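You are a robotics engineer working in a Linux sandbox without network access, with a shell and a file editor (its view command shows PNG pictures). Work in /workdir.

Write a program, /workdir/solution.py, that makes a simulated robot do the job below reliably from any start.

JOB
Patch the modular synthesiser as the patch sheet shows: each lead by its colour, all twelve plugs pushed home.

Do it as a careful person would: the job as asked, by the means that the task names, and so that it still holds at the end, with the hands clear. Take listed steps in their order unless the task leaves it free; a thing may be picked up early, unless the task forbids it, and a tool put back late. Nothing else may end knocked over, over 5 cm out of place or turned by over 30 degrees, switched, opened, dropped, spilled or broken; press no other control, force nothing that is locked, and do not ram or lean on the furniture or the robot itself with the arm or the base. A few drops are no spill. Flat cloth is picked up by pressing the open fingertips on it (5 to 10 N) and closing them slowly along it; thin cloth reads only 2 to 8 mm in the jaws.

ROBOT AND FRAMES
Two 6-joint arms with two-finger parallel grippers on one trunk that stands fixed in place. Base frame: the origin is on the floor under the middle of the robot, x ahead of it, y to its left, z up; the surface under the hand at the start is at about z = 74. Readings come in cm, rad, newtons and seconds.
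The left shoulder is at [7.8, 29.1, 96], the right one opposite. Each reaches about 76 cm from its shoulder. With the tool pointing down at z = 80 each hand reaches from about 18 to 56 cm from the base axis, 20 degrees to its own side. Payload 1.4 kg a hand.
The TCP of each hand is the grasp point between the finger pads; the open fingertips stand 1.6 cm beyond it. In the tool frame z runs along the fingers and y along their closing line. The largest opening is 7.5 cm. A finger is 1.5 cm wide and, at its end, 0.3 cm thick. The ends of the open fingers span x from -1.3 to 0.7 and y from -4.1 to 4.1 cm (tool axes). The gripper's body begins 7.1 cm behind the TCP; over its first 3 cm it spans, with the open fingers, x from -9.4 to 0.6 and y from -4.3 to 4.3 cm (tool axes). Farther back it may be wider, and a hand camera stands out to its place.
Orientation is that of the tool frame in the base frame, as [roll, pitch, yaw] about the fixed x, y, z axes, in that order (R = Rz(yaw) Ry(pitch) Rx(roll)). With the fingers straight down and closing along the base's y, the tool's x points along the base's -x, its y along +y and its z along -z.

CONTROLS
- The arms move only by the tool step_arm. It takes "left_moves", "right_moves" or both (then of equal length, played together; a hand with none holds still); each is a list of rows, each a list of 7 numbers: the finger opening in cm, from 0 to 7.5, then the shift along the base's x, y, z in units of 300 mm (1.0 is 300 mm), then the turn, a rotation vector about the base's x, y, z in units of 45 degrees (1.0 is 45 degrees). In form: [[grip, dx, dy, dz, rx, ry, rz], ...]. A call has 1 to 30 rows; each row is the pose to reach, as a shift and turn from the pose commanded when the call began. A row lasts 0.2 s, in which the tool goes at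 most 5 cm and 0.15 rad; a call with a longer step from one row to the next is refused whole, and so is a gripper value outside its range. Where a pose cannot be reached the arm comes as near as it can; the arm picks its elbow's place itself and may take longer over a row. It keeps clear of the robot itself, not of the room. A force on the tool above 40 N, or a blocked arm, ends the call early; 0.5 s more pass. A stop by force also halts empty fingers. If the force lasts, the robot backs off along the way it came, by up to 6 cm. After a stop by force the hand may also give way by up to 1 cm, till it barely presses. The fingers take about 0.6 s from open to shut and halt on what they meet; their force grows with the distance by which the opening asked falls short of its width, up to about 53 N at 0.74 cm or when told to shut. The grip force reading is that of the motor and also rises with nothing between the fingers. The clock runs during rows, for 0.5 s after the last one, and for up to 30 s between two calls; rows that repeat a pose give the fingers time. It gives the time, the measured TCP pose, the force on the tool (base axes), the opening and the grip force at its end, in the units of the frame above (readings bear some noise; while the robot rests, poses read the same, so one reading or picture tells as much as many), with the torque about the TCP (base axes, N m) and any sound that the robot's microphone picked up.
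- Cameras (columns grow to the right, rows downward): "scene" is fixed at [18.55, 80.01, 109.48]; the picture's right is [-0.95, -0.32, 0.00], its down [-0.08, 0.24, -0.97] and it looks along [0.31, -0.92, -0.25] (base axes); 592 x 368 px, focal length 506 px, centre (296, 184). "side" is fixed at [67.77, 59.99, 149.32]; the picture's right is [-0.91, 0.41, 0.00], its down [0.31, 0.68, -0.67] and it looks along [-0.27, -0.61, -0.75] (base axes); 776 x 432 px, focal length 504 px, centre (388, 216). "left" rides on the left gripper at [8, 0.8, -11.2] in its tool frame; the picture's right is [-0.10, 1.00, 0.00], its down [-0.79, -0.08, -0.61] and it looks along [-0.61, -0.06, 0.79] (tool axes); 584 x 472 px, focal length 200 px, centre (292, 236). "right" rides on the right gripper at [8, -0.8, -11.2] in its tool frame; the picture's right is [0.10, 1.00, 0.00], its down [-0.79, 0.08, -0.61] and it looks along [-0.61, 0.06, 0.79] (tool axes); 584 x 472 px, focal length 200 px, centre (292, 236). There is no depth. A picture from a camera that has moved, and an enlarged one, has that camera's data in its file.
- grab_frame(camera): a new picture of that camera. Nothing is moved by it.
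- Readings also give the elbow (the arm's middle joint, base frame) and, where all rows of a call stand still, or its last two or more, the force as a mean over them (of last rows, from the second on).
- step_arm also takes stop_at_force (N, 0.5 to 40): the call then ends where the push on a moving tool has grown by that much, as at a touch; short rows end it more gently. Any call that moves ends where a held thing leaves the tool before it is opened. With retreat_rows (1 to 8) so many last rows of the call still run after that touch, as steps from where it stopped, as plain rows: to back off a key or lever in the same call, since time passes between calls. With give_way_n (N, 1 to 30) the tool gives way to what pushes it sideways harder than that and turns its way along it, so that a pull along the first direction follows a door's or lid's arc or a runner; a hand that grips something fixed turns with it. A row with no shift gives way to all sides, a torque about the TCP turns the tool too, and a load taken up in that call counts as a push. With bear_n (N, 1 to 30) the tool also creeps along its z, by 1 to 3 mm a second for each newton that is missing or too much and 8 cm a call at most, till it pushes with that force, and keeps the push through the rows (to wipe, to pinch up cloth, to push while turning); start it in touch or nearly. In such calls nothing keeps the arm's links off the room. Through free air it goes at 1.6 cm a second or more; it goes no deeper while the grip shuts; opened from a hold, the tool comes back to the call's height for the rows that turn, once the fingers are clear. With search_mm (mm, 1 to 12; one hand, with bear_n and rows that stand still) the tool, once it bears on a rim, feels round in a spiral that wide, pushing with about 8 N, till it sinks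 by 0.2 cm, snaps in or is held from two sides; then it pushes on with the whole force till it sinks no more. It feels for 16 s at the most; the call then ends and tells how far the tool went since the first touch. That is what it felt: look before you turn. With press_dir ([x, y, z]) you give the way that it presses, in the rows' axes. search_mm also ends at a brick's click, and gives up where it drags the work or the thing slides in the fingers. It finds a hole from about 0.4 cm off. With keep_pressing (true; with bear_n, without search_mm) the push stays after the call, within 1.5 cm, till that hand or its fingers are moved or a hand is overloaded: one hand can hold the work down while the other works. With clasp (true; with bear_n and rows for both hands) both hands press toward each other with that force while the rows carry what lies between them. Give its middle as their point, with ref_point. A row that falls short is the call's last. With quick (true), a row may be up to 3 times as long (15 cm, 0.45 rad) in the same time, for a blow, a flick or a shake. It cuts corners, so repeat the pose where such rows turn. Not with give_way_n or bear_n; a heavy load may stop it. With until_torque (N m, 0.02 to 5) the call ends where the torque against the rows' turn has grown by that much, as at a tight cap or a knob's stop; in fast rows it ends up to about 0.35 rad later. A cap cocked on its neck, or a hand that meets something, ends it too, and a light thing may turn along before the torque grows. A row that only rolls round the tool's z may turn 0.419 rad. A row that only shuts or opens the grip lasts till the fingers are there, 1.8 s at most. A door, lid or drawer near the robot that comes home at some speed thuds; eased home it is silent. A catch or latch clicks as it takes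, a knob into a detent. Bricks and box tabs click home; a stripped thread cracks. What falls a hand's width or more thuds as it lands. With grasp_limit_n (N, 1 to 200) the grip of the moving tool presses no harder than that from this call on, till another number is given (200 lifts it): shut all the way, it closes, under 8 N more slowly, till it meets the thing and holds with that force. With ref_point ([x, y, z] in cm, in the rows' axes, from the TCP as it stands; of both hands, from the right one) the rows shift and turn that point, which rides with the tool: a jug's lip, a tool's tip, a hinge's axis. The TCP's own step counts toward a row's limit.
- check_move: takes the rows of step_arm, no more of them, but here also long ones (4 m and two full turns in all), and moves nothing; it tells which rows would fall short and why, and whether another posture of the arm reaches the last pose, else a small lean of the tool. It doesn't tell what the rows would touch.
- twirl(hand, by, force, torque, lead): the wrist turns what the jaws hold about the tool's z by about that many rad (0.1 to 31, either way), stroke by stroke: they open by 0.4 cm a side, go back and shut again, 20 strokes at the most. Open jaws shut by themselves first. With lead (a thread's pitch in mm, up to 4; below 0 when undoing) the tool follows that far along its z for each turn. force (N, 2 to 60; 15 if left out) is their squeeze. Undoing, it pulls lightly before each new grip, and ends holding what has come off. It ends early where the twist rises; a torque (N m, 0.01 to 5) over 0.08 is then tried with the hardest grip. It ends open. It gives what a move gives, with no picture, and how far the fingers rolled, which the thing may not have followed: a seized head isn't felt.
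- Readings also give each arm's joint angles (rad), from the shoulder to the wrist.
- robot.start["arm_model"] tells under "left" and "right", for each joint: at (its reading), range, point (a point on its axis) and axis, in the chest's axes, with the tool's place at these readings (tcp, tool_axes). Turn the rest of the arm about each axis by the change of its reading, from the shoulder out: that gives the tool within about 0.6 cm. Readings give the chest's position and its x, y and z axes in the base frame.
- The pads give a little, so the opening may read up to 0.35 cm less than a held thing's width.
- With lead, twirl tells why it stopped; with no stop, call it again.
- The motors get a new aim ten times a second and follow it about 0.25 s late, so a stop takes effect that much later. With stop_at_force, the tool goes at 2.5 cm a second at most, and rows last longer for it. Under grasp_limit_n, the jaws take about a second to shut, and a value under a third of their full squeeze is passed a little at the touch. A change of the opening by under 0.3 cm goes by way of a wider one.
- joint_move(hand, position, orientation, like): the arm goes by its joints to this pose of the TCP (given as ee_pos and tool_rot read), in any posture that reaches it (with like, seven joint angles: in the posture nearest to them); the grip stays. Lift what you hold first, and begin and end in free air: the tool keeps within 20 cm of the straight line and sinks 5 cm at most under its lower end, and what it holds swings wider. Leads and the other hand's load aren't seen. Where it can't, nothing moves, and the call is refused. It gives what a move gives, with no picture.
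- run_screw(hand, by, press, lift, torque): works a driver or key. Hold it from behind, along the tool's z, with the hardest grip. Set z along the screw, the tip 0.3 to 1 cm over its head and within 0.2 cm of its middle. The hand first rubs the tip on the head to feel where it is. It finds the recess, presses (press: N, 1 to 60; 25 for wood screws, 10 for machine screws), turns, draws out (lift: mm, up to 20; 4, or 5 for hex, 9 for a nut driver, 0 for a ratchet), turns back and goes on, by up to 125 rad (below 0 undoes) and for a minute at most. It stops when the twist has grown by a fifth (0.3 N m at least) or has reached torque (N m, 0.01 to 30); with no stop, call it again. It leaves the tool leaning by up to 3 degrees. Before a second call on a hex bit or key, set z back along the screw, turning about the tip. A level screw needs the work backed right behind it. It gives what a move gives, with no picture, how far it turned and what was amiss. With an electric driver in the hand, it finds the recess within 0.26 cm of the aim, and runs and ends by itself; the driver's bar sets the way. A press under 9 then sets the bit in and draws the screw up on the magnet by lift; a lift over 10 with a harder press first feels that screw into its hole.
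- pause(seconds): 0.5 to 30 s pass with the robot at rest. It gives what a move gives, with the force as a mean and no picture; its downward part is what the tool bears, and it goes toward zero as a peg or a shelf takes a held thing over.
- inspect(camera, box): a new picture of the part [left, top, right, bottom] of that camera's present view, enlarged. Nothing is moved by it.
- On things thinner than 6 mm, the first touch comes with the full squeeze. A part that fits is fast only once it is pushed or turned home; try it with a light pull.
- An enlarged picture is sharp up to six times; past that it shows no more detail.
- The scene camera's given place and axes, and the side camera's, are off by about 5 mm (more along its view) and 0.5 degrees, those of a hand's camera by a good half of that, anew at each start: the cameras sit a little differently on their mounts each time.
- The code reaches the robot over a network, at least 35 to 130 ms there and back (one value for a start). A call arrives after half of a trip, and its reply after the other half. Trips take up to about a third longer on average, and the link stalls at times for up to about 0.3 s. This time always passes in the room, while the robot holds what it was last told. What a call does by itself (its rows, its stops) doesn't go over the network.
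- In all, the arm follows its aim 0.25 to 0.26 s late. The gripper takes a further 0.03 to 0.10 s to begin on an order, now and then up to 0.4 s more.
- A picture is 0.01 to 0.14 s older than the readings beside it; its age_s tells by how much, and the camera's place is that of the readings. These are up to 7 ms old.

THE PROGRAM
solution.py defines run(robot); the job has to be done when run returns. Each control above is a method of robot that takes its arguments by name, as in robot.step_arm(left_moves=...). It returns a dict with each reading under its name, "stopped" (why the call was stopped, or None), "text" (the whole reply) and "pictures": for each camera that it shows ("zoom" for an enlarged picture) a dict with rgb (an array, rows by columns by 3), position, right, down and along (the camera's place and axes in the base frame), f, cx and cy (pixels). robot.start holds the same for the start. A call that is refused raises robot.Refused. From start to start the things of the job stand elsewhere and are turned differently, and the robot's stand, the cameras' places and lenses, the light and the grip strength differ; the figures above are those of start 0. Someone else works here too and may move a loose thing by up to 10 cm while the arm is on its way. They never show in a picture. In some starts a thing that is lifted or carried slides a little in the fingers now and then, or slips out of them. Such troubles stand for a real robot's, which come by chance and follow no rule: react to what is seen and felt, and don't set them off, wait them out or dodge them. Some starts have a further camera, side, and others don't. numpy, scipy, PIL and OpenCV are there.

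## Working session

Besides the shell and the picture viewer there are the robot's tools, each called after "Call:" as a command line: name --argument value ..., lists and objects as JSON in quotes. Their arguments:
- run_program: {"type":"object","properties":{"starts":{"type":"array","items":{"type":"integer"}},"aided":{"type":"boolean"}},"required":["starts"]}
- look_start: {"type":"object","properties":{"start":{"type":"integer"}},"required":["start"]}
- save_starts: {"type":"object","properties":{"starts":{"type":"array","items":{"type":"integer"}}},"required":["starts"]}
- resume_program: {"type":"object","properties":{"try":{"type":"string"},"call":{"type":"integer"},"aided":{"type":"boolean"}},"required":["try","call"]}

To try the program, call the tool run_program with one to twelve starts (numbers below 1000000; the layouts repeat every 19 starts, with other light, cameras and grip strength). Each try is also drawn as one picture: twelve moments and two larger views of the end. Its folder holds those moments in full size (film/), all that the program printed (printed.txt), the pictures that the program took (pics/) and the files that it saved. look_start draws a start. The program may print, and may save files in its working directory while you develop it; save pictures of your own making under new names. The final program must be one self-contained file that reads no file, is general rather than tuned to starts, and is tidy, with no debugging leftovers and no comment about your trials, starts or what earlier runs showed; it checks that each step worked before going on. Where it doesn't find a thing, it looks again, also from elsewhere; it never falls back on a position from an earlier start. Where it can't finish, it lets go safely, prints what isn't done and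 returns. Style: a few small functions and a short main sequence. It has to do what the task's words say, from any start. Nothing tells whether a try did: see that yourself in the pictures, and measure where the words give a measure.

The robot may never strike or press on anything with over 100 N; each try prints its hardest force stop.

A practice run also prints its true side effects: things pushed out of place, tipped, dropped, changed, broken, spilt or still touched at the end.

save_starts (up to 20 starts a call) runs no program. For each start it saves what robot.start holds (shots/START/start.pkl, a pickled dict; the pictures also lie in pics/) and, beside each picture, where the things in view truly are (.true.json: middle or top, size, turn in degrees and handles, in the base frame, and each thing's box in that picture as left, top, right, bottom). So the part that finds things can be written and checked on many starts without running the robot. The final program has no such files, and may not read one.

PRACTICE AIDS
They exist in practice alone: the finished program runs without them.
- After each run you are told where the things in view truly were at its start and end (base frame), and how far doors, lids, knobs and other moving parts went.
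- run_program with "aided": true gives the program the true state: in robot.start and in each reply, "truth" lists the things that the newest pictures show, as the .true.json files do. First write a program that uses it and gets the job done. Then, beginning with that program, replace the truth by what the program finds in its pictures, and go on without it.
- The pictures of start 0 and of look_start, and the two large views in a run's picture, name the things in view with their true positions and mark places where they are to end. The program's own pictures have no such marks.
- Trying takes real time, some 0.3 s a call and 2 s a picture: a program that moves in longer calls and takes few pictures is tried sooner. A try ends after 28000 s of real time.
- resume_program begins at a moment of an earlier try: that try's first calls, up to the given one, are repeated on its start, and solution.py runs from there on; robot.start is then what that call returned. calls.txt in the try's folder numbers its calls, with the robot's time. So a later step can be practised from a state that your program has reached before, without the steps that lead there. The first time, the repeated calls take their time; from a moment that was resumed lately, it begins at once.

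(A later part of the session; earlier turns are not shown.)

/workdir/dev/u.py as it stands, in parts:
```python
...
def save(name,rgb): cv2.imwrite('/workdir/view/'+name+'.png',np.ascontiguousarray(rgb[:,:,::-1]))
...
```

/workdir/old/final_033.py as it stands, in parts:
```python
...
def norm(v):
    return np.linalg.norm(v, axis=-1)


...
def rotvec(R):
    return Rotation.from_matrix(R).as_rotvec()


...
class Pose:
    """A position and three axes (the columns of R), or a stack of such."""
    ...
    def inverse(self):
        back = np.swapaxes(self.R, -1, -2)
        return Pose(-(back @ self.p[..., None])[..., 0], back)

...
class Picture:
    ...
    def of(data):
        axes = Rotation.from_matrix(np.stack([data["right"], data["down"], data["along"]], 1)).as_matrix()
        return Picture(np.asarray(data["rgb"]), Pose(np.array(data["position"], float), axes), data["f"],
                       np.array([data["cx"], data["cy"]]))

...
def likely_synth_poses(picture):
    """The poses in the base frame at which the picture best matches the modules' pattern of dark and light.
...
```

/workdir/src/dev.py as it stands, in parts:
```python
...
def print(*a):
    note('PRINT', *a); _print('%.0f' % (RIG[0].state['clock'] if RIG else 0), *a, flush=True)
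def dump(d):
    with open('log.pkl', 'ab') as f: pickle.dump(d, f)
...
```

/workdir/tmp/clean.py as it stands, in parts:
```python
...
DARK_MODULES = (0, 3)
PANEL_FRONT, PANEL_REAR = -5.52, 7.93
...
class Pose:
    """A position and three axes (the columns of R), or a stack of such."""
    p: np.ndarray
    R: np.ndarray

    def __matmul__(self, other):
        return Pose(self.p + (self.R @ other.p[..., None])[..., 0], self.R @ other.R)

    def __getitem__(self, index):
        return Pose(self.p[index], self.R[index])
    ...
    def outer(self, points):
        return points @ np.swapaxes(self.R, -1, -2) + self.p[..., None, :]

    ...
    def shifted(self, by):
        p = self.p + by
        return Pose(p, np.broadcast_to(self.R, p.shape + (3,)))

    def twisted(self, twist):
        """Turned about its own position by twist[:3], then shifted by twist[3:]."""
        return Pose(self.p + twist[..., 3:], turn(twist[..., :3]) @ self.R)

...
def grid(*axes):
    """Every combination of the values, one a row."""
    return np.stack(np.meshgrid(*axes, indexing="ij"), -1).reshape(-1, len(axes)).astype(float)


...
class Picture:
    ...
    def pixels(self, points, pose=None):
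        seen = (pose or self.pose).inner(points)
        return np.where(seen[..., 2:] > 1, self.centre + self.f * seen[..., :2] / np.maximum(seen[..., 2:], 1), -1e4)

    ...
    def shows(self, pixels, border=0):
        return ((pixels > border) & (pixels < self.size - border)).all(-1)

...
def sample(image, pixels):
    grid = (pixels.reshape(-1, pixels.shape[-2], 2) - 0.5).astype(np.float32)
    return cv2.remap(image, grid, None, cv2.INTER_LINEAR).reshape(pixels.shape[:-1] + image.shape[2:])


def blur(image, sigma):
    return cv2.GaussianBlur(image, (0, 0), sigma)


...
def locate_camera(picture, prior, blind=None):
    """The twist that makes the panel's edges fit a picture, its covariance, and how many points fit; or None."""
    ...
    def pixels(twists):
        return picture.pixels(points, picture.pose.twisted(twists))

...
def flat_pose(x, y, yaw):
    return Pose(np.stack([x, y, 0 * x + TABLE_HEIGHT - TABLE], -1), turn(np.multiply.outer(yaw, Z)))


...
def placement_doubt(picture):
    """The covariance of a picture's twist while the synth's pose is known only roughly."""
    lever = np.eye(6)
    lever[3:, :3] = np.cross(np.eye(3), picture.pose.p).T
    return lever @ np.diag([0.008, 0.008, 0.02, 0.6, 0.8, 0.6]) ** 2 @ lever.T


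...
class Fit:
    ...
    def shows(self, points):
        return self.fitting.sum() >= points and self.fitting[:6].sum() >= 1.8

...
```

```bash
cd /workdir && cat > dev/t121.py <<'E'
import sys,glob,json,importlib.util,pickle,os,time
import numpy as np
from PIL import Image
from dataclasses import replace
from multiprocessing import Pool
spec=importlib.util.spec_from_file_location('S',os.environ.get('SOL','old/final_033.py')); S=importlib.util.module_from_spec(spec); sys.modules['S']=S; spec.loader.exec_module(S)
def load(p):
    d=json.load(open(p[:-4]+'.json')); d['rgb']=np.array(Image.open(p).convert('RGB')); return S.Picture.of(d)
SY=pickle.load(open('dev/synths.pkl','rb'))
num=lambda p:int(p.split('/')[-1].split('_')[0])
def dataset():
    seen={}
    for d in sorted(glob.glob('runs/*_start*')):
        start=int(d.split('start')[-1])
        pics=sorted(glob.glob(d+'/pics/*_s[ci]*.png'),key=num)
        for cam in ('scene','side'):
            c=[p for p in pics if cam in p.split('/')[-1]]
            late=[p for p in c if 0<num(p)<30]
            if late: seen[start,cam]=late[0]
            elif c and (start,cam) not in seen: seen[start,cam]=c[0]
    return seen
def one(item):
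    (start,cam),p=item
    view=load(p); T=S.Pose(*SY[start%19][:2]); out=[]
    t=time.process_time()
    for rough in S.likely_synth_poses(view):
        e=T.inverse()@rough
        out.append((e.p[0],e.p[1],np.degrees(S.rotvec(e.R)[2])))
    return start,cam,p,np.array(out),time.process_time()-t
if __name__=='__main__':
    D=dataset(); print(len(D))
    with Pool(2) as P: R=P.map(one,sorted(D.items(),key=lambda i:(i[0][1],i[0][0]%19)))
    for start,cam,p,o,t in R:
        k=np.argmin(S.norm(o*[1,1,0.3]))
        print(cam,start%19,start,num(p),'k',k,np.round(o[k],1),'%.1fs'%t,'  <<<' if k or S.norm(o[k,:2])>1.5 else '')
E
OMP_NUM_THREADS=1 python3 dev/t121.py > tmp/t121.txt; head -1 tmp/t121.txt; grep -c scene tmp/t121.txt; grep '<<<' tmp/t121.txt; tail -3 tmp/t121.txt
```

```text
274
137
scene 0 0 3 k 0 [-0.6  2.   0.2] 0.6s   <<<
scene 0 19 0 k 0 [0.3 1.9 0.2] 0.6s   <<<
scene 0 57 6 k 0 [ 1.6 -3.   0.6] 0.6s   <<<
scene 0 114 6 k 6 [0.1 2.9 0.6] 0.6s   <<<
scene 0 133 4 k 6 [-0.4  0.8 -0.5] 0.6s   <<<
scene 0 190 6 k 3 [ 0.4  1.3 -0. ] 0.6s   <<<
scene 0 228 5 k 0 [ 1.3 -1.2  0.2] 0.6s   <<<
scene 0 247 4 k 7 [ 1.2  1.8 -0.9] 0.6s   <<<
scene 1 1 0 k 4 [ 0.5 -0.2  1. ] 0.6s   <<<
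scene 1 20 0 k 7 [ 0.  -0.2  0.5] 0.6s   <<<
scene 1 58 5 k 0 [0.1 2.2 0.7] 0.6s   <<<
scene 1 96 5 k 4 [ 1.2  2.2 -1. ] 0.6s   <<<
scene 1 210 4 k 3 [-0.9  0.4  0.6] 0.6s   <<<
scene 1 229 6 k 7 [-0.5  1.9  1.7] 0.5s   <<<
scene 1 248 5 k 7 [1.2 3.  5.6] 0.6s   <<<
scene 2 21 4 k 0 [ 1.7  2.5 -0.5] 0.5s   <<<
scene 2 116 6 k 5 [   1.8   -1.2 -138.8] 0.5s   <<<
scene 2 135 6 k 0 [ 2.2  2.6 -0.9] 0.5s   <<<
scene 2 230 4 k 0 [ 1.7  1.7 -0.2] 0.6s   <<<
scene 2 249 5 k 0 [ 2.1  3.6 -0.5] 0.8s   <<<
scene 2 287 6 k 0 [ 1.8  3.2 -0.5] 0.7s   <<<
scene 3 3 4 k 8 [ 0.6 -0.5  0. ] 0.7s   <<<
scene 3 22 3 k 3 [ 1.1 -0.9  0.3] 0.7s   <<<
scene 3 250 5 k 0 [ 1.7 -1.1 -0.6] 0.7s   <<<
scene 3 288 4 k 6 [ 2.  -4.1  0.7] 0.7s   <<<
scene 4 213 5 k 4 [-0.6  1.   6.8] 0.7s   <<<
scene 4 232 5 k 6 [ 1.6  2.3 -0.1] 0.7s   <<<
scene 4 270 6 k 0 [ 1.   4.1 -0.1] 0.7s   <<<
scene 5 5 4 k 0 [-0.2  1.7 -0.3] 0.7s   <<<
scene 5 24 4 k 8 [-8.3 -3.7 19.4] 0.7s   <<<
scene 5 81 6 k 0 [ 1.6 -0.8  0.4] 0.7s   <<<
scene 5 195 5 k 0 [ 1.7 -3.4  0.5] 0.7s   <<<
scene 5 252 5 k 0 [ 1.5 -1.6  0.3] 0.7s   <<<
scene 5 271 5 k 0 [-0.9  1.8 -0.4] 0.5s   <<<
scene 5 290 6 k 2 [ 0.2  2.1 -0.7] 0.6s   <<<
scene 6 215 4 k 0 [0.4 1.6 0.8] 0.7s   <<<
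scene 7 102 4 k 0 [0.1 2.6 1. ] 0.7s   <<<
scene 7 197 6 k 0 [0.9 1.7 0.7] 0.7s   <<<
scene 7 235 5 k 4 [0.2 1.8 7.4] 0.6s   <<<
scene 7 254 4 k 4 [ 1.7  2.4 -4.2] 0.6s   <<<
scene 7 292 5 k 0 [ 1.   1.7 -0.1] 0.5s   <<<
scene 8 46 0 k 0 [0.2 2.9 0.2] 0.6s   <<<
scene 8 27 3 k 3 [ 1.4  1.8 -0.6] 0.5s   <<<
scene 8 103 6 k 6 [2.1 0.8 2.7] 0.5s   <<<
scene 8 236 5 k 3 [ 1.5  1.7 -0.3] 0.5s   <<<
scene 9 9 3 k 0 [ 0.9  1.4 -0.4] 0.5s   <<<
scene 9 28 4 k 1 [-2.3 -0.4  2.3] 0.5s   <<<
scene 9 85 5 k 4 [-0.4  0.1 -0.2] 0.5s   <<<
scene 9 275 5 k 4 [-2.7 -1.9 -0.7] 0.7s   <<<
scene 10 67 6 k 0 [-1.7  1.3 -0.4] 0.7s   <<<
scene 10 86 5 k 0 [ 1.4 -2.1  1. ] 0.7s   <<<
scene 10 257 4 k 7 [1.  0.3 0.1] 0.7s   <<<
scene 11 220 5 k 0 [ 2.2  4.  -0.6] 0.6s   <<<
scene 11 239 5 k 0 [ 0.7  1.5 -0.1] 0.6s   <<<
scene 12 107 5 k 0 [ 1.9 -1.   0.6] 0.6s   <<<
scene 12 297 5 k 0 [ 2.4  2.3 -0.3] 0.7s   <<<
scene 13 32 4 k 0 [ 0.8 -2.1  0. ] 0.8s   <<<
scene 13 89 5 k 5 [0.3 1.3 0.5] 0.7s   <<<
scene 13 108 5 k 3 [ 2.  -1.1 -0.1] 0.7s   <<<
scene 13 203 4 k 0 [-0.  -1.9 -0. ] 0.7s   <<<
scene 13 222 6 k 0 [ 3.8 -2.8 -0.1] 0.5s   <<<
scene 13 241 5 k 0 [-0.6 -1.6  0. ] 0.5s   <<<
scene 13 260 6 k 0 [ 1.1 -1.8 -0.2] 0.5s   <<<
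scene 13 298 6 k 0 [ 0.9 -1.8 -0.3] 0.5s   <<<
scene 14 71 6 k 3 [0.6 0.  0.2] 0.6s   <<<
scene 14 90 6 k 0 [ 1.   2.  -1.1] 0.7s   <<<
scene 14 109 6 k 0 [ 0.9  2.8 -0.7] 0.8s   <<<
scene 14 280 6 k 0 [-0.5  1.7  0.4] 0.6s   <<<
scene 15 34 3 k 0 [-0.2 -2.2  0. ] 0.5s   <<<
scene 15 91 5 k 0 [-0.1 -1.6 -0.1] 0.5s   <<<
scene 15 110 6 k 3 [0.8 0.1 0.4] 0.5s   <<<
scene 15 205 6 k 0 [-0.8 -1.4 -0. ] 0.5s   <<<
scene 15 281 6 k 0 [ 1.4 -3.1  1. ] 0.5s   <<<
scene 15 300 5 k 0 [ 0.4 -2.   0.4] 0.5s   <<<
scene 16 206 6 k 0 [ 0.8 -2.1  0.1] 0.7s   <<<
scene 16 225 5 k 6 [ 1.4 -0.4 -0. ] 0.5s   <<<
scene 16 301 6 k 0 [ 5.9 -1.   0.5] 0.7s   <<<
scene 17 302 6 k 0 [-0.7 -3.2 -0.6] 0.6s   <<<
scene 18 94 5 k 3 [-0.2  0.6  0.2] 0.7s   <<<
scene 18 113 6 k 0 [0.4 2.5 0.7] 0.7s   <<<
scene 18 208 6 k 0 [1.5 1.8 0.2] 0.8s   <<<
scene 18 284 5 k 2 [ 2.   9.5 19.1] 0.8s   <<<
side 0 19 0 k 6 [0.6 0.  0.1] 0.8s   <<<
side 0 38 0 k 7 [0.6 0.1 1.2] 0.8s   <<<
side 0 114 0 k 0 [1.1 1.1 0.1] 0.7s   <<<
side 0 190 0 k 4 [ 0.9  0.9 -2.9] 0.7s   <<<
side 0 228 0 k 4 [ 0.9  0.8 -0.6] 0.7s   <<<
side 0 247 0 k 7 [ 1.  -0.8  0.2] 0.7s   <<<
side 1 1 0 k 2 [ -3.5   1.4 -20.8] 0.6s   <<<
side 1 20 0 k 0 [-0.2  1.7  0.3] 0.8s   <<<
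side 1 77 0 k 0 [0.2 1.7 0.8] 0.7s   <<<
side 1 96 0 k 6 [-0.8  1.4  5.1] 0.8s   <<<
side 1 191 0 k 3 [-0.   1.4  0.8] 0.8s   <<<
side 1 229 0 k 0 [-0.1  1.8  0.4] 0.8s   <<<
side 1 267 0 k 0 [0.1 1.7 0.3] 0.6s   <<<
side 1 286 0 k 0 [-0.3  1.8  0.4] 0.7s   <<<
side 2 21 0 k 0 [ 1.2  1.5 -0.5] 0.7s   <<<
side 2 59 0 k 6 [1.1 1.4 1.5] 0.7s   <<<
side 2 78 0 k 0 [ 1.2  1.7 -0.3] 0.7s   <<<
side 2 116 10 k 0 [ 1.5  1.8 -0.1] 0.7s   <<<
side 2 135 0 k 0 [ 1.6  1.4 -0.1] 0.7s   <<<
side 2 192 0 k 0 [ 0.9  2.4 -0.3] 0.8s   <<<
side 2 211 0 k 3 [ 5.   1.  -1.5] 0.7s   <<<
side 2 230 0 k 3 [ 1.4  0.5 -0.2] 0.7s   <<<
side 2 249 0 k 0 [ 4.9  0.4 -1.1] 0.7s   <<<
side 2 287 0 k 0 [ 1.3  2.  -0.5] 0.7s   <<<
side 3 3 0 k 4 [ 0.8 -0.2 -0.5] 0.7s   <<<
side 3 22 0 k 0 [ 1.3 -1.   0.3] 0.8s   <<<
side 3 288 0 k 4 [0.3 0.2 1.4] 0.7s   <<<
side 4 232 0 k 2 [ 5.8  7.9 27.5] 0.7s   <<<
side 4 270 0 k 0 [1.  1.6 0.1] 0.7s   <<<
side 5 24 8 k 7 [-0.6  4.2 -5. ] 0.7s   <<<
side 5 62 0 k 0 [ 1.4 -0.9 -0.2] 0.7s   <<<
side 5 100 0 k 3 [ 0.5 -0.3 -0.1] 0.7s   <<<
side 5 195 0 k 0 [-0.1 -2.1 -0. ] 0.6s   <<<
side 5 271 0 k 0 [ 1.1 -1.  -0.1] 0.7s   <<<
side 6 25 0 k 8 [ 8.6  0.6 14.6] 0.8s   <<<
side 6 82 0 k 2 [21.  20.1 26.5] 0.7s   <<<
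side 6 101 0 k 0 [3.6 1.4 1.3] 0.7s   <<<
side 7 7 0 k 3 [ 3.5  1.4 -8.4] 0.7s   <<<
side 7 83 0 k 7 [0.6 1.9 0.4] 0.7s   <<<
side 7 102 0 k 3 [1.  0.6 0.5] 0.6s   <<<
side 7 197 0 k 0 [4.7 0.8 1.2] 0.7s   <<<
side 7 216 0 k 0 [1.  2.1 0.6] 0.7s   <<<
side 7 254 0 k 0 [ 5.   0.7 -2.1] 0.7s   <<<
side 7 292 0 k 0 [0.8 1.6 0.6] 0.7s   <<<
side 8 46 0 k 0 [ 0.9  1.4 -0.1] 0.7s   <<<
side 8 27 0 k 5 [-18.    7.8  31.1] 0.7s   <<<
side 8 103 0 k 0 [0.3 1.5 0.2] 0.7s   <<<
side 8 236 0 k 0 [1.3 1.1 0.2] 0.7s   <<<
side 9 28 8 k 3 [-0.7  1.   0.4] 0.7s   <<<
side 9 66 0 k 0 [-1.   1.5  0.6] 0.7s   <<<
side 9 104 0 k 4 [3.  0.7 2.1] 0.7s   <<<
side 9 275 0 k 0 [-0.2  1.7  0.2] 0.7s   <<<
side 10 105 0 k 4 [ 0.1  0.5 -0.5] 0.7s   <<<
side 10 276 0 k 3 [ 0.4  1.  -0.2] 0.7s   <<<
side 11 30 0 k 2 [12.6 25.5 47.3] 0.7s   <<<
side 11 106 0 k 6 [3.7 1.3 0.5] 0.7s   <<<
side 11 220 0 k 2 [ 0.4  1.2 -1.4] 0.7s   <<<
side 11 277 0 k 0 [ 0.3  1.9 -0.1] 0.7s   <<<
side 12 259 0 k 6 [0.9 0.4 0. ] 0.7s   <<<
side 13 32 0 k 4 [-0.4 -2.4  0.7] 0.7s   <<<
side 13 89 0 k 0 [-0.2 -2.  -0.1] 0.5s   <<<
side 13 108 0 k 0 [ 0.2 -3.  -0.1] 0.5s   <<<
side 13 203 0 k 0 [ 4.7 -2.6  2.5] 0.5s   <<<
side 13 222 17 k 0 [-0.2 -2.1  0.1] 0.5s   <<<
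side 13 241 0 k 3 [-0.1 -2.4  3.6] 0.7s   <<<
side 13 260 0 k 0 [ 3.9 -2.5  0.2] 0.5s   <<<
side 13 298 0 k 2 [0.9 1.1 7.5] 0.7s   <<<
side 14 90 0 k 2 [  1.7  32.1 -88.5] 0.7s   <<<
side 14 109 0 k 0 [ 1.5  0.9 10. ] 0.7s   <<<
side 14 204 0 k 6 [ 0.6 -1.8  0.5] 0.7s   <<<
side 15 91 0 k 0 [ 0.1 -1.5  0. ] 0.7s   <<<
side 15 110 0 k 0 [ 0.3 -1.7 -0.1] 0.7s   <<<
side 15 205 0 k 0 [ 0.3 -2.   0.2] 0.7s   <<<
side 15 300 0 k 3 [ 0.8 -1.7 -0.2] 0.7s   <<<
side 16 92 0 k 5 [-4.   5.6 12.1] 0.7s   <<<
side 16 111 0 k 2 [1.3 5.8 7.1] 0.6s   <<<
side 16 206 0 k 0 [ 1.6 -0.1  0.3] 0.5s   <<<
side 16 225 0 k 0 [ 2.1  0.7 -0.1] 0.5s   <<<
side 16 244 0 k 3 [ 1.5 -1.6 -0.2] 0.5s   <<<
side 16 263 0 k 4 [0.1 0.3 0.1] 0.5s   <<<
side 16 301 17 k 0 [4.4 1.  1.1] 0.5s   <<<
side 17 245 0 k 5 [ 7.  42.4 50.6] 0.7s   <<<
side 17 264 0 k 3 [-0.8 -0.1  0.5] 0.7s   <<<
side 17 302 0 k 6 [ 0.9 -0.8 -0. ] 0.6s   <<<
side 18 113 0 k 0 [0.2 1.5 0.2] 0.7s   <<<
side 18 208 0 k 0 [0.2 0.8 0.5] 0.7s 
side 18 284 15 k 0 [0.3 1.3 0.4] 0.7s 
side 18 303 0 k 0 [0.5 0.9 0.3] 0.7s 
```

```bash
cd /workdir && cat > dev/t122.py <<'E'
from t121 import *
import cv2
def ref(item):
    (start,cam),p=item
    view=load(p); T=S.Pose(*SY[start%19][:2])
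    d=os.path.dirname(p)
    pics=sorted(glob.glob(d+'/*.png'),key=num)
    zs=[z for z in pics if 'zoom' in z and num(z)<60]
    best=None
    for z in zs:
        j=json.load(open(z[:-4]+'.json'))
        if S.norm(np.array(j['position'])-view.pose.p)>0.1: continue
        pic=load(z); pic.pose=T.inverse()@view.pose
        if not pic.shows(pic.pixels(np.array([[0,10,0],[0,-10,0.]]))).all(): continue
        if pic.f>4.5*view.f: continue
        f=S.locate_camera(pic,4*S.placement_doubt(pic))
        if f and f[2]>280:
            return start,cam,p,z,(pic.pose.twisted(f[0]).p,pic.pose.twisted(f[0]).R),f[2]
    return start,cam,p,None,None,0
if __name__=='__main__':
    D=dataset()
    with Pool(2) as P: R=P.map(ref,sorted(D.items(),key=lambda i:(i[0][1],i[0][0]%19)))
    pickle.dump(R,open('tmp/refs.pkl','wb'))
    print(sum(r[3] is not None for r in R),len(R),np.percentile([r[5] for r in R if r[5]],[0,5,25,50,100]))
    xs,ys=np.arange(14,-14,-0.05),np.arange(28,-28,-0.05)
    pts=S.grid(xs,ys,[0]).reshape(len(xs),len(ys),3); acc=[]
    for start,cam,p,z,pose,n in R:
        if z:
            v=load(p); v.pose=S.Pose(*pose)
            acc.append(S.sample(v.rgb,v.pixels(pts)))
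    acc=np.array(acc)
    Image.fromarray(np.vstack([np.median(acc,0).astype(np.uint8),np.hstack([cv2.resize(a,None,fx=1/3,fy=1/3) for a in acc[[0,30,60]]])[:,:1120].repeat(1,0)[:, :] if False else np.zeros((1,1120,3),np.uint8)]+[np.hstack([cv2.resize(a,(280,140),interpolation=cv2.INTER_AREA) for a in acc[k:k+28:7]]) for k in range(0,112,28)])).save('tmp/s1.png')
E
cd dev && cd .. && OMP_NUM_THREADS=1 PYTHONPATH=dev python3 dev/t122.py
```

```text
Traceback (most recent call last):
  File "/workdir/dev/t122.py", line 1, in <module>
    from t121 import *
  File "/workdir/dev/t121.py", line 6, in <module>
    spec=importlib.util.spec_from_file_location('S',os.environ.get('SOL','old/final_033.py')); S=importlib.util.module_from_spec(spec); sys.modules['S']=S; spec.loader.exec_module(S)
                                                                                                                                                            ~~~~~~~~~~~~~~~~~~~~~~~^^^
  File "/workdir/old/final_033.py", line 10, in <module>
    import cv2
ModuleNotFoundError: No module named 'cv2'
```

View /workdir/tmp/s1.png

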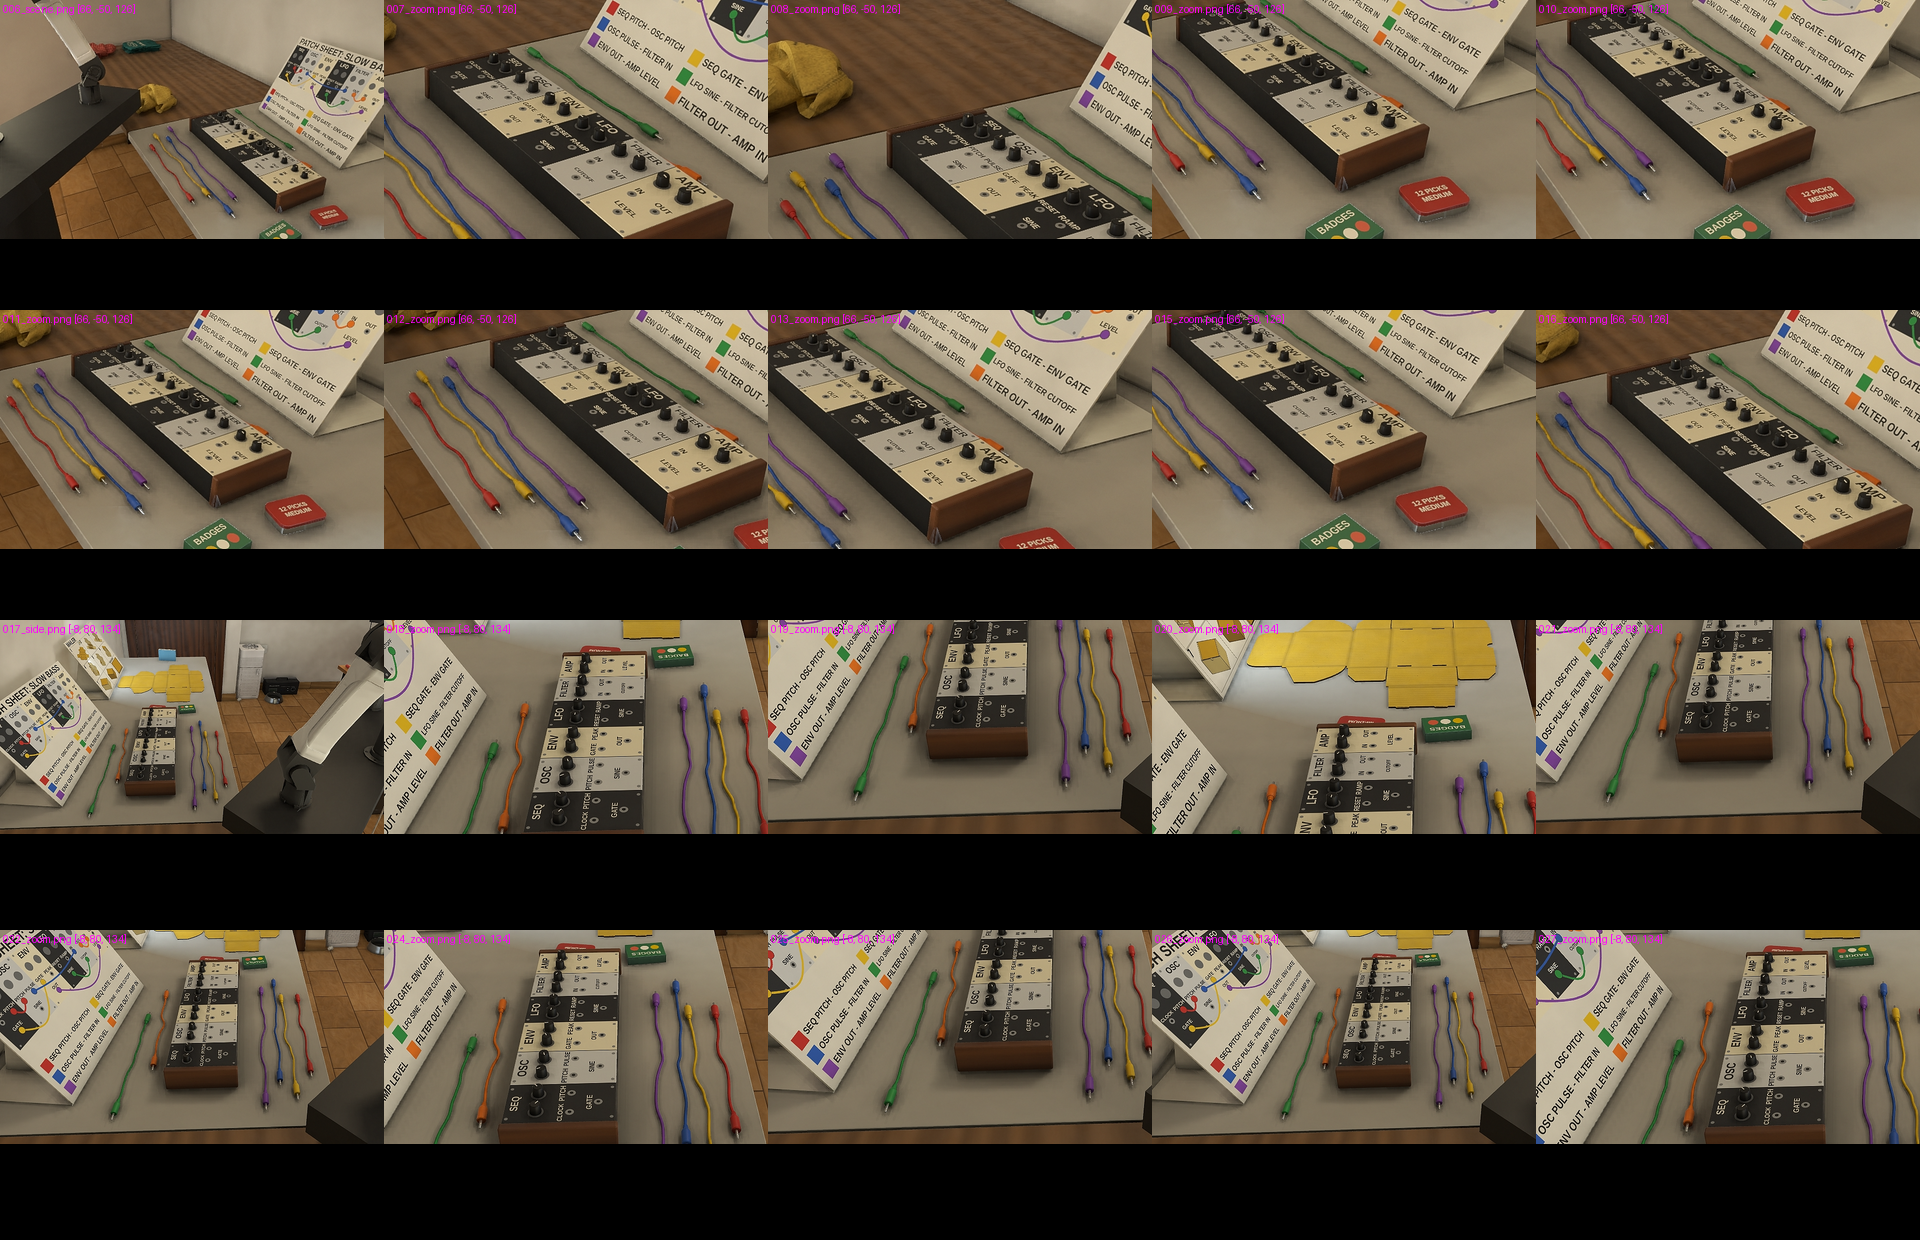

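```bash
cd /workdir && OMP_NUM_THREADS=1 python3 dev/t122.py
```

```text
206 274 [281.   301.25 344.25 393.   455.  ]
```

View /workdir/tmp/s1.png

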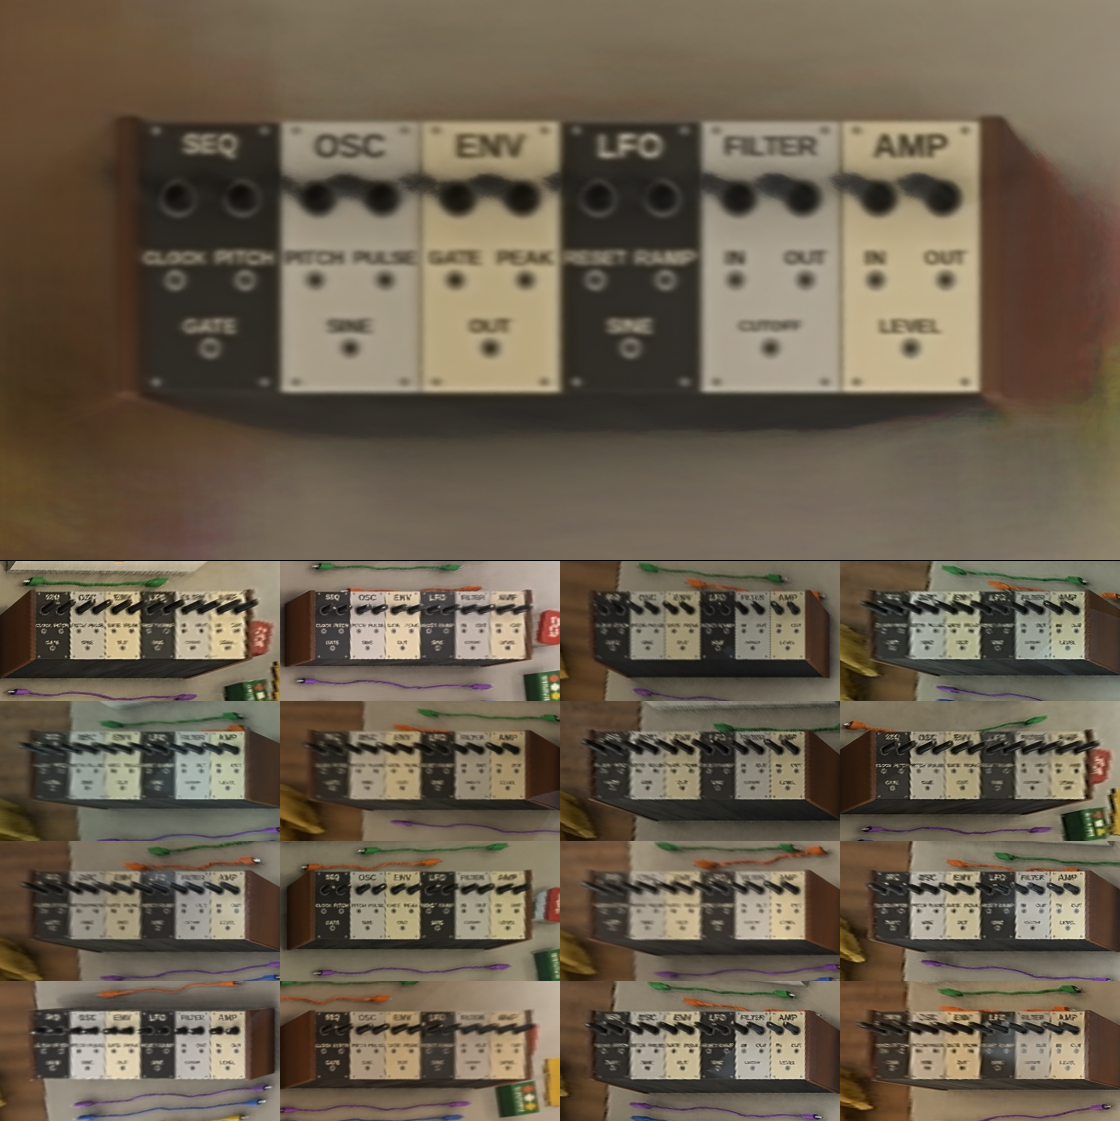

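```bash
cd /workdir && cat > dev/t123.py <<'E'
from t121 import *
import cv2
from S import *
P_=dict(eval(os.environ.get('P','{}')))
def likely(picture):
    step=0.5
    x, y, _ = grid(np.arange(P_.get('x0',-6.5), P_.get('x1',10), step), np.arange(-22, 22.5, step), [0]).T
    rows=len(set(x))
    dark = np.isin((21 - y) // 7, DARK_MODULES) | (abs(y) > 21) | (x < PANEL_FRONT)
    pattern = np.where(x > PANEL_REAR, P_.get('back',0.6), ~dark*np.where(abs(x - 4.3) < P_.get('kw',1),P_.get('knob',0.3),1)).astype(np.float32).reshape(rows,-1)
    grey = blur(np.log(picture.rgb.astype(np.float32).mean(2) + 25), P_.get('blur',0.7))
    area = grid(*[np.arange(-80, 80, step)] * 2, [0]).reshape(320, 320, 3)
    noise=np.random.default_rng(0).normal(0,P_.get('noise',0.15),(320,320)).astype(np.float32)
    out=[]
    for yaw in np.arange(-1.6, 1.6, 0.03):
        frame = flat_pose(np.float64(50), 0, yaw)
        places=frame.outer(area)
        scores = cv2.matchTemplate(sample(grey, picture.pixels(places))+noise, pattern, cv2.TM_CCOEFF_NORMED)
        i,j=np.unravel_index(scores.argmax(),scores.shape)
        out.append((scores[i,j],frame.shifted(frame.R@(area[i,j]-[x[0],y[0],0]))))
    return sorted(out,key=lambda o:-o[0])
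def one(r):
    start,cam,p,z,pose,n=r
    view=load(p); T=view.pose@Pose(*pose).inverse() if z else Pose(*SY[start%19][:2])
    if z:  # the flat pose that looks the same
        o=T.p-view.pose.p; T=Pose(view.pose.p+o*(79-view.pose.p[2])/o[2],T.R)
    t=time.process_time(); out=[]
    for s,rough in likely(view):
        e=T.inverse()@rough
        out.append((e.p[0],e.p[1],np.degrees(rotvec(e.R)[2]),s))
    return start,cam,p,bool(z),np.array(out),time.process_time()-t
if __name__=='__main__':
    R=pickle.load(open('tmp/refs.pkl','rb'))[::int(os.environ.get('EVERY',1))]
    with Pool(2) as P: R=P.map(one,R)
    E=[];M=[]
    for start,cam,p,z,o,t in R:
        good=norm(o[:,:3]*[1,1,0.3])<(2 if z else 3.5)
        far=norm(o[:,:3]*[1,1,0.3])>5
        if good[0]:
            M.append(o[0,3]-o[far,3].max())
            if z: E.append(o[0,:3])
        else: print(cam,start%19,start,num(p),z,np.round(o[0],2),'first good',np.argmax(good) if good.any() else None,np.round(o[np.argmax(good)],2))
    E=np.array(E); print(len(R),'mean',E.mean(0).round(2),'std',E.std(0).round(2),'max',abs(E).max(0).round(2),'margin',np.percentile(M,[0,2,10,50]).round(3),'t %.1f'%t)
E
time OMP_NUM_THREADS=1 python3 dev/t123.py
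```

```text
scene 5 24 4 False [ 51.3  -24.09 -42.46   0.63] first good None [ 51.3  -24.09 -42.46   0.63]
scene 9 28 4 False [-7.600e-01 -2.175e+01 -2.000e-02  5.600e-01] first good None [-7.600e-01 -2.175e+01 -2.000e-02  5.600e-01]
side 4 232 0 True [ 43.   -13.5  -32.82   0.6 ] first good 5 [ 0.38 -0.31  1.55  0.58]
side 5 24 8 False [-44.54 -14.21  60.67   0.53] first good None [-44.54 -14.21  60.67   0.53]
side 11 220 0 True [-1.000e-02  2.111e+01  8.700e-01  6.200e-01] first good None [-1.000e-02  2.111e+01  8.700e-01  6.200e-01]
274 mean [ 0.12 -0.2  -0.02] std [0.18 0.15 0.67] max [0.67 0.62 2.01] margin [0.003 0.032 0.105 0.21 ] t 1.2
real	2m33.418s
user	4m45.593s
sys	0m14.737s
```

```bash
cd /workdir && python3 - <<'E'
import pickle
from PIL import Image, ImageDraw
R=pickle.load(open('tmp/refs.pkl','rb'))
sel=[r for r in R if (r[0],r[1]) in [(24,'scene'),(28,'scene'),(232,'side'),(24,'side'),(220,'side'),(284,'scene')]]
W=Image.new('RGB',(3*640,2*400))
for k,r in enumerate(sel):
    im=Image.open(r[2]).convert('RGB'); im.thumbnail((640,400)); ImageDraw.Draw(im).text((3,3),r[2],fill=(255,0,255)); W.paste(im,(k%3*640,k//3*400))
W.save('tmp/s1.png')
print([(r[0],r[2]) for r in R if r[1]=='scene' and r[3] is None])
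E
```

```text
[(19, 'runs/005_start19/pics/000_scene.png'), (1, 'runs/002_start1/pics/000_scene.png'), (20, 'runs/008_start20/pics/000_scene.png'), (24, 'runs/014_start24/pics/004_scene.png'), (46, 'runs/008_start46/pics/000_scene.png'), (28, 'runs/014_start28/pics/004_scene.png')]
```

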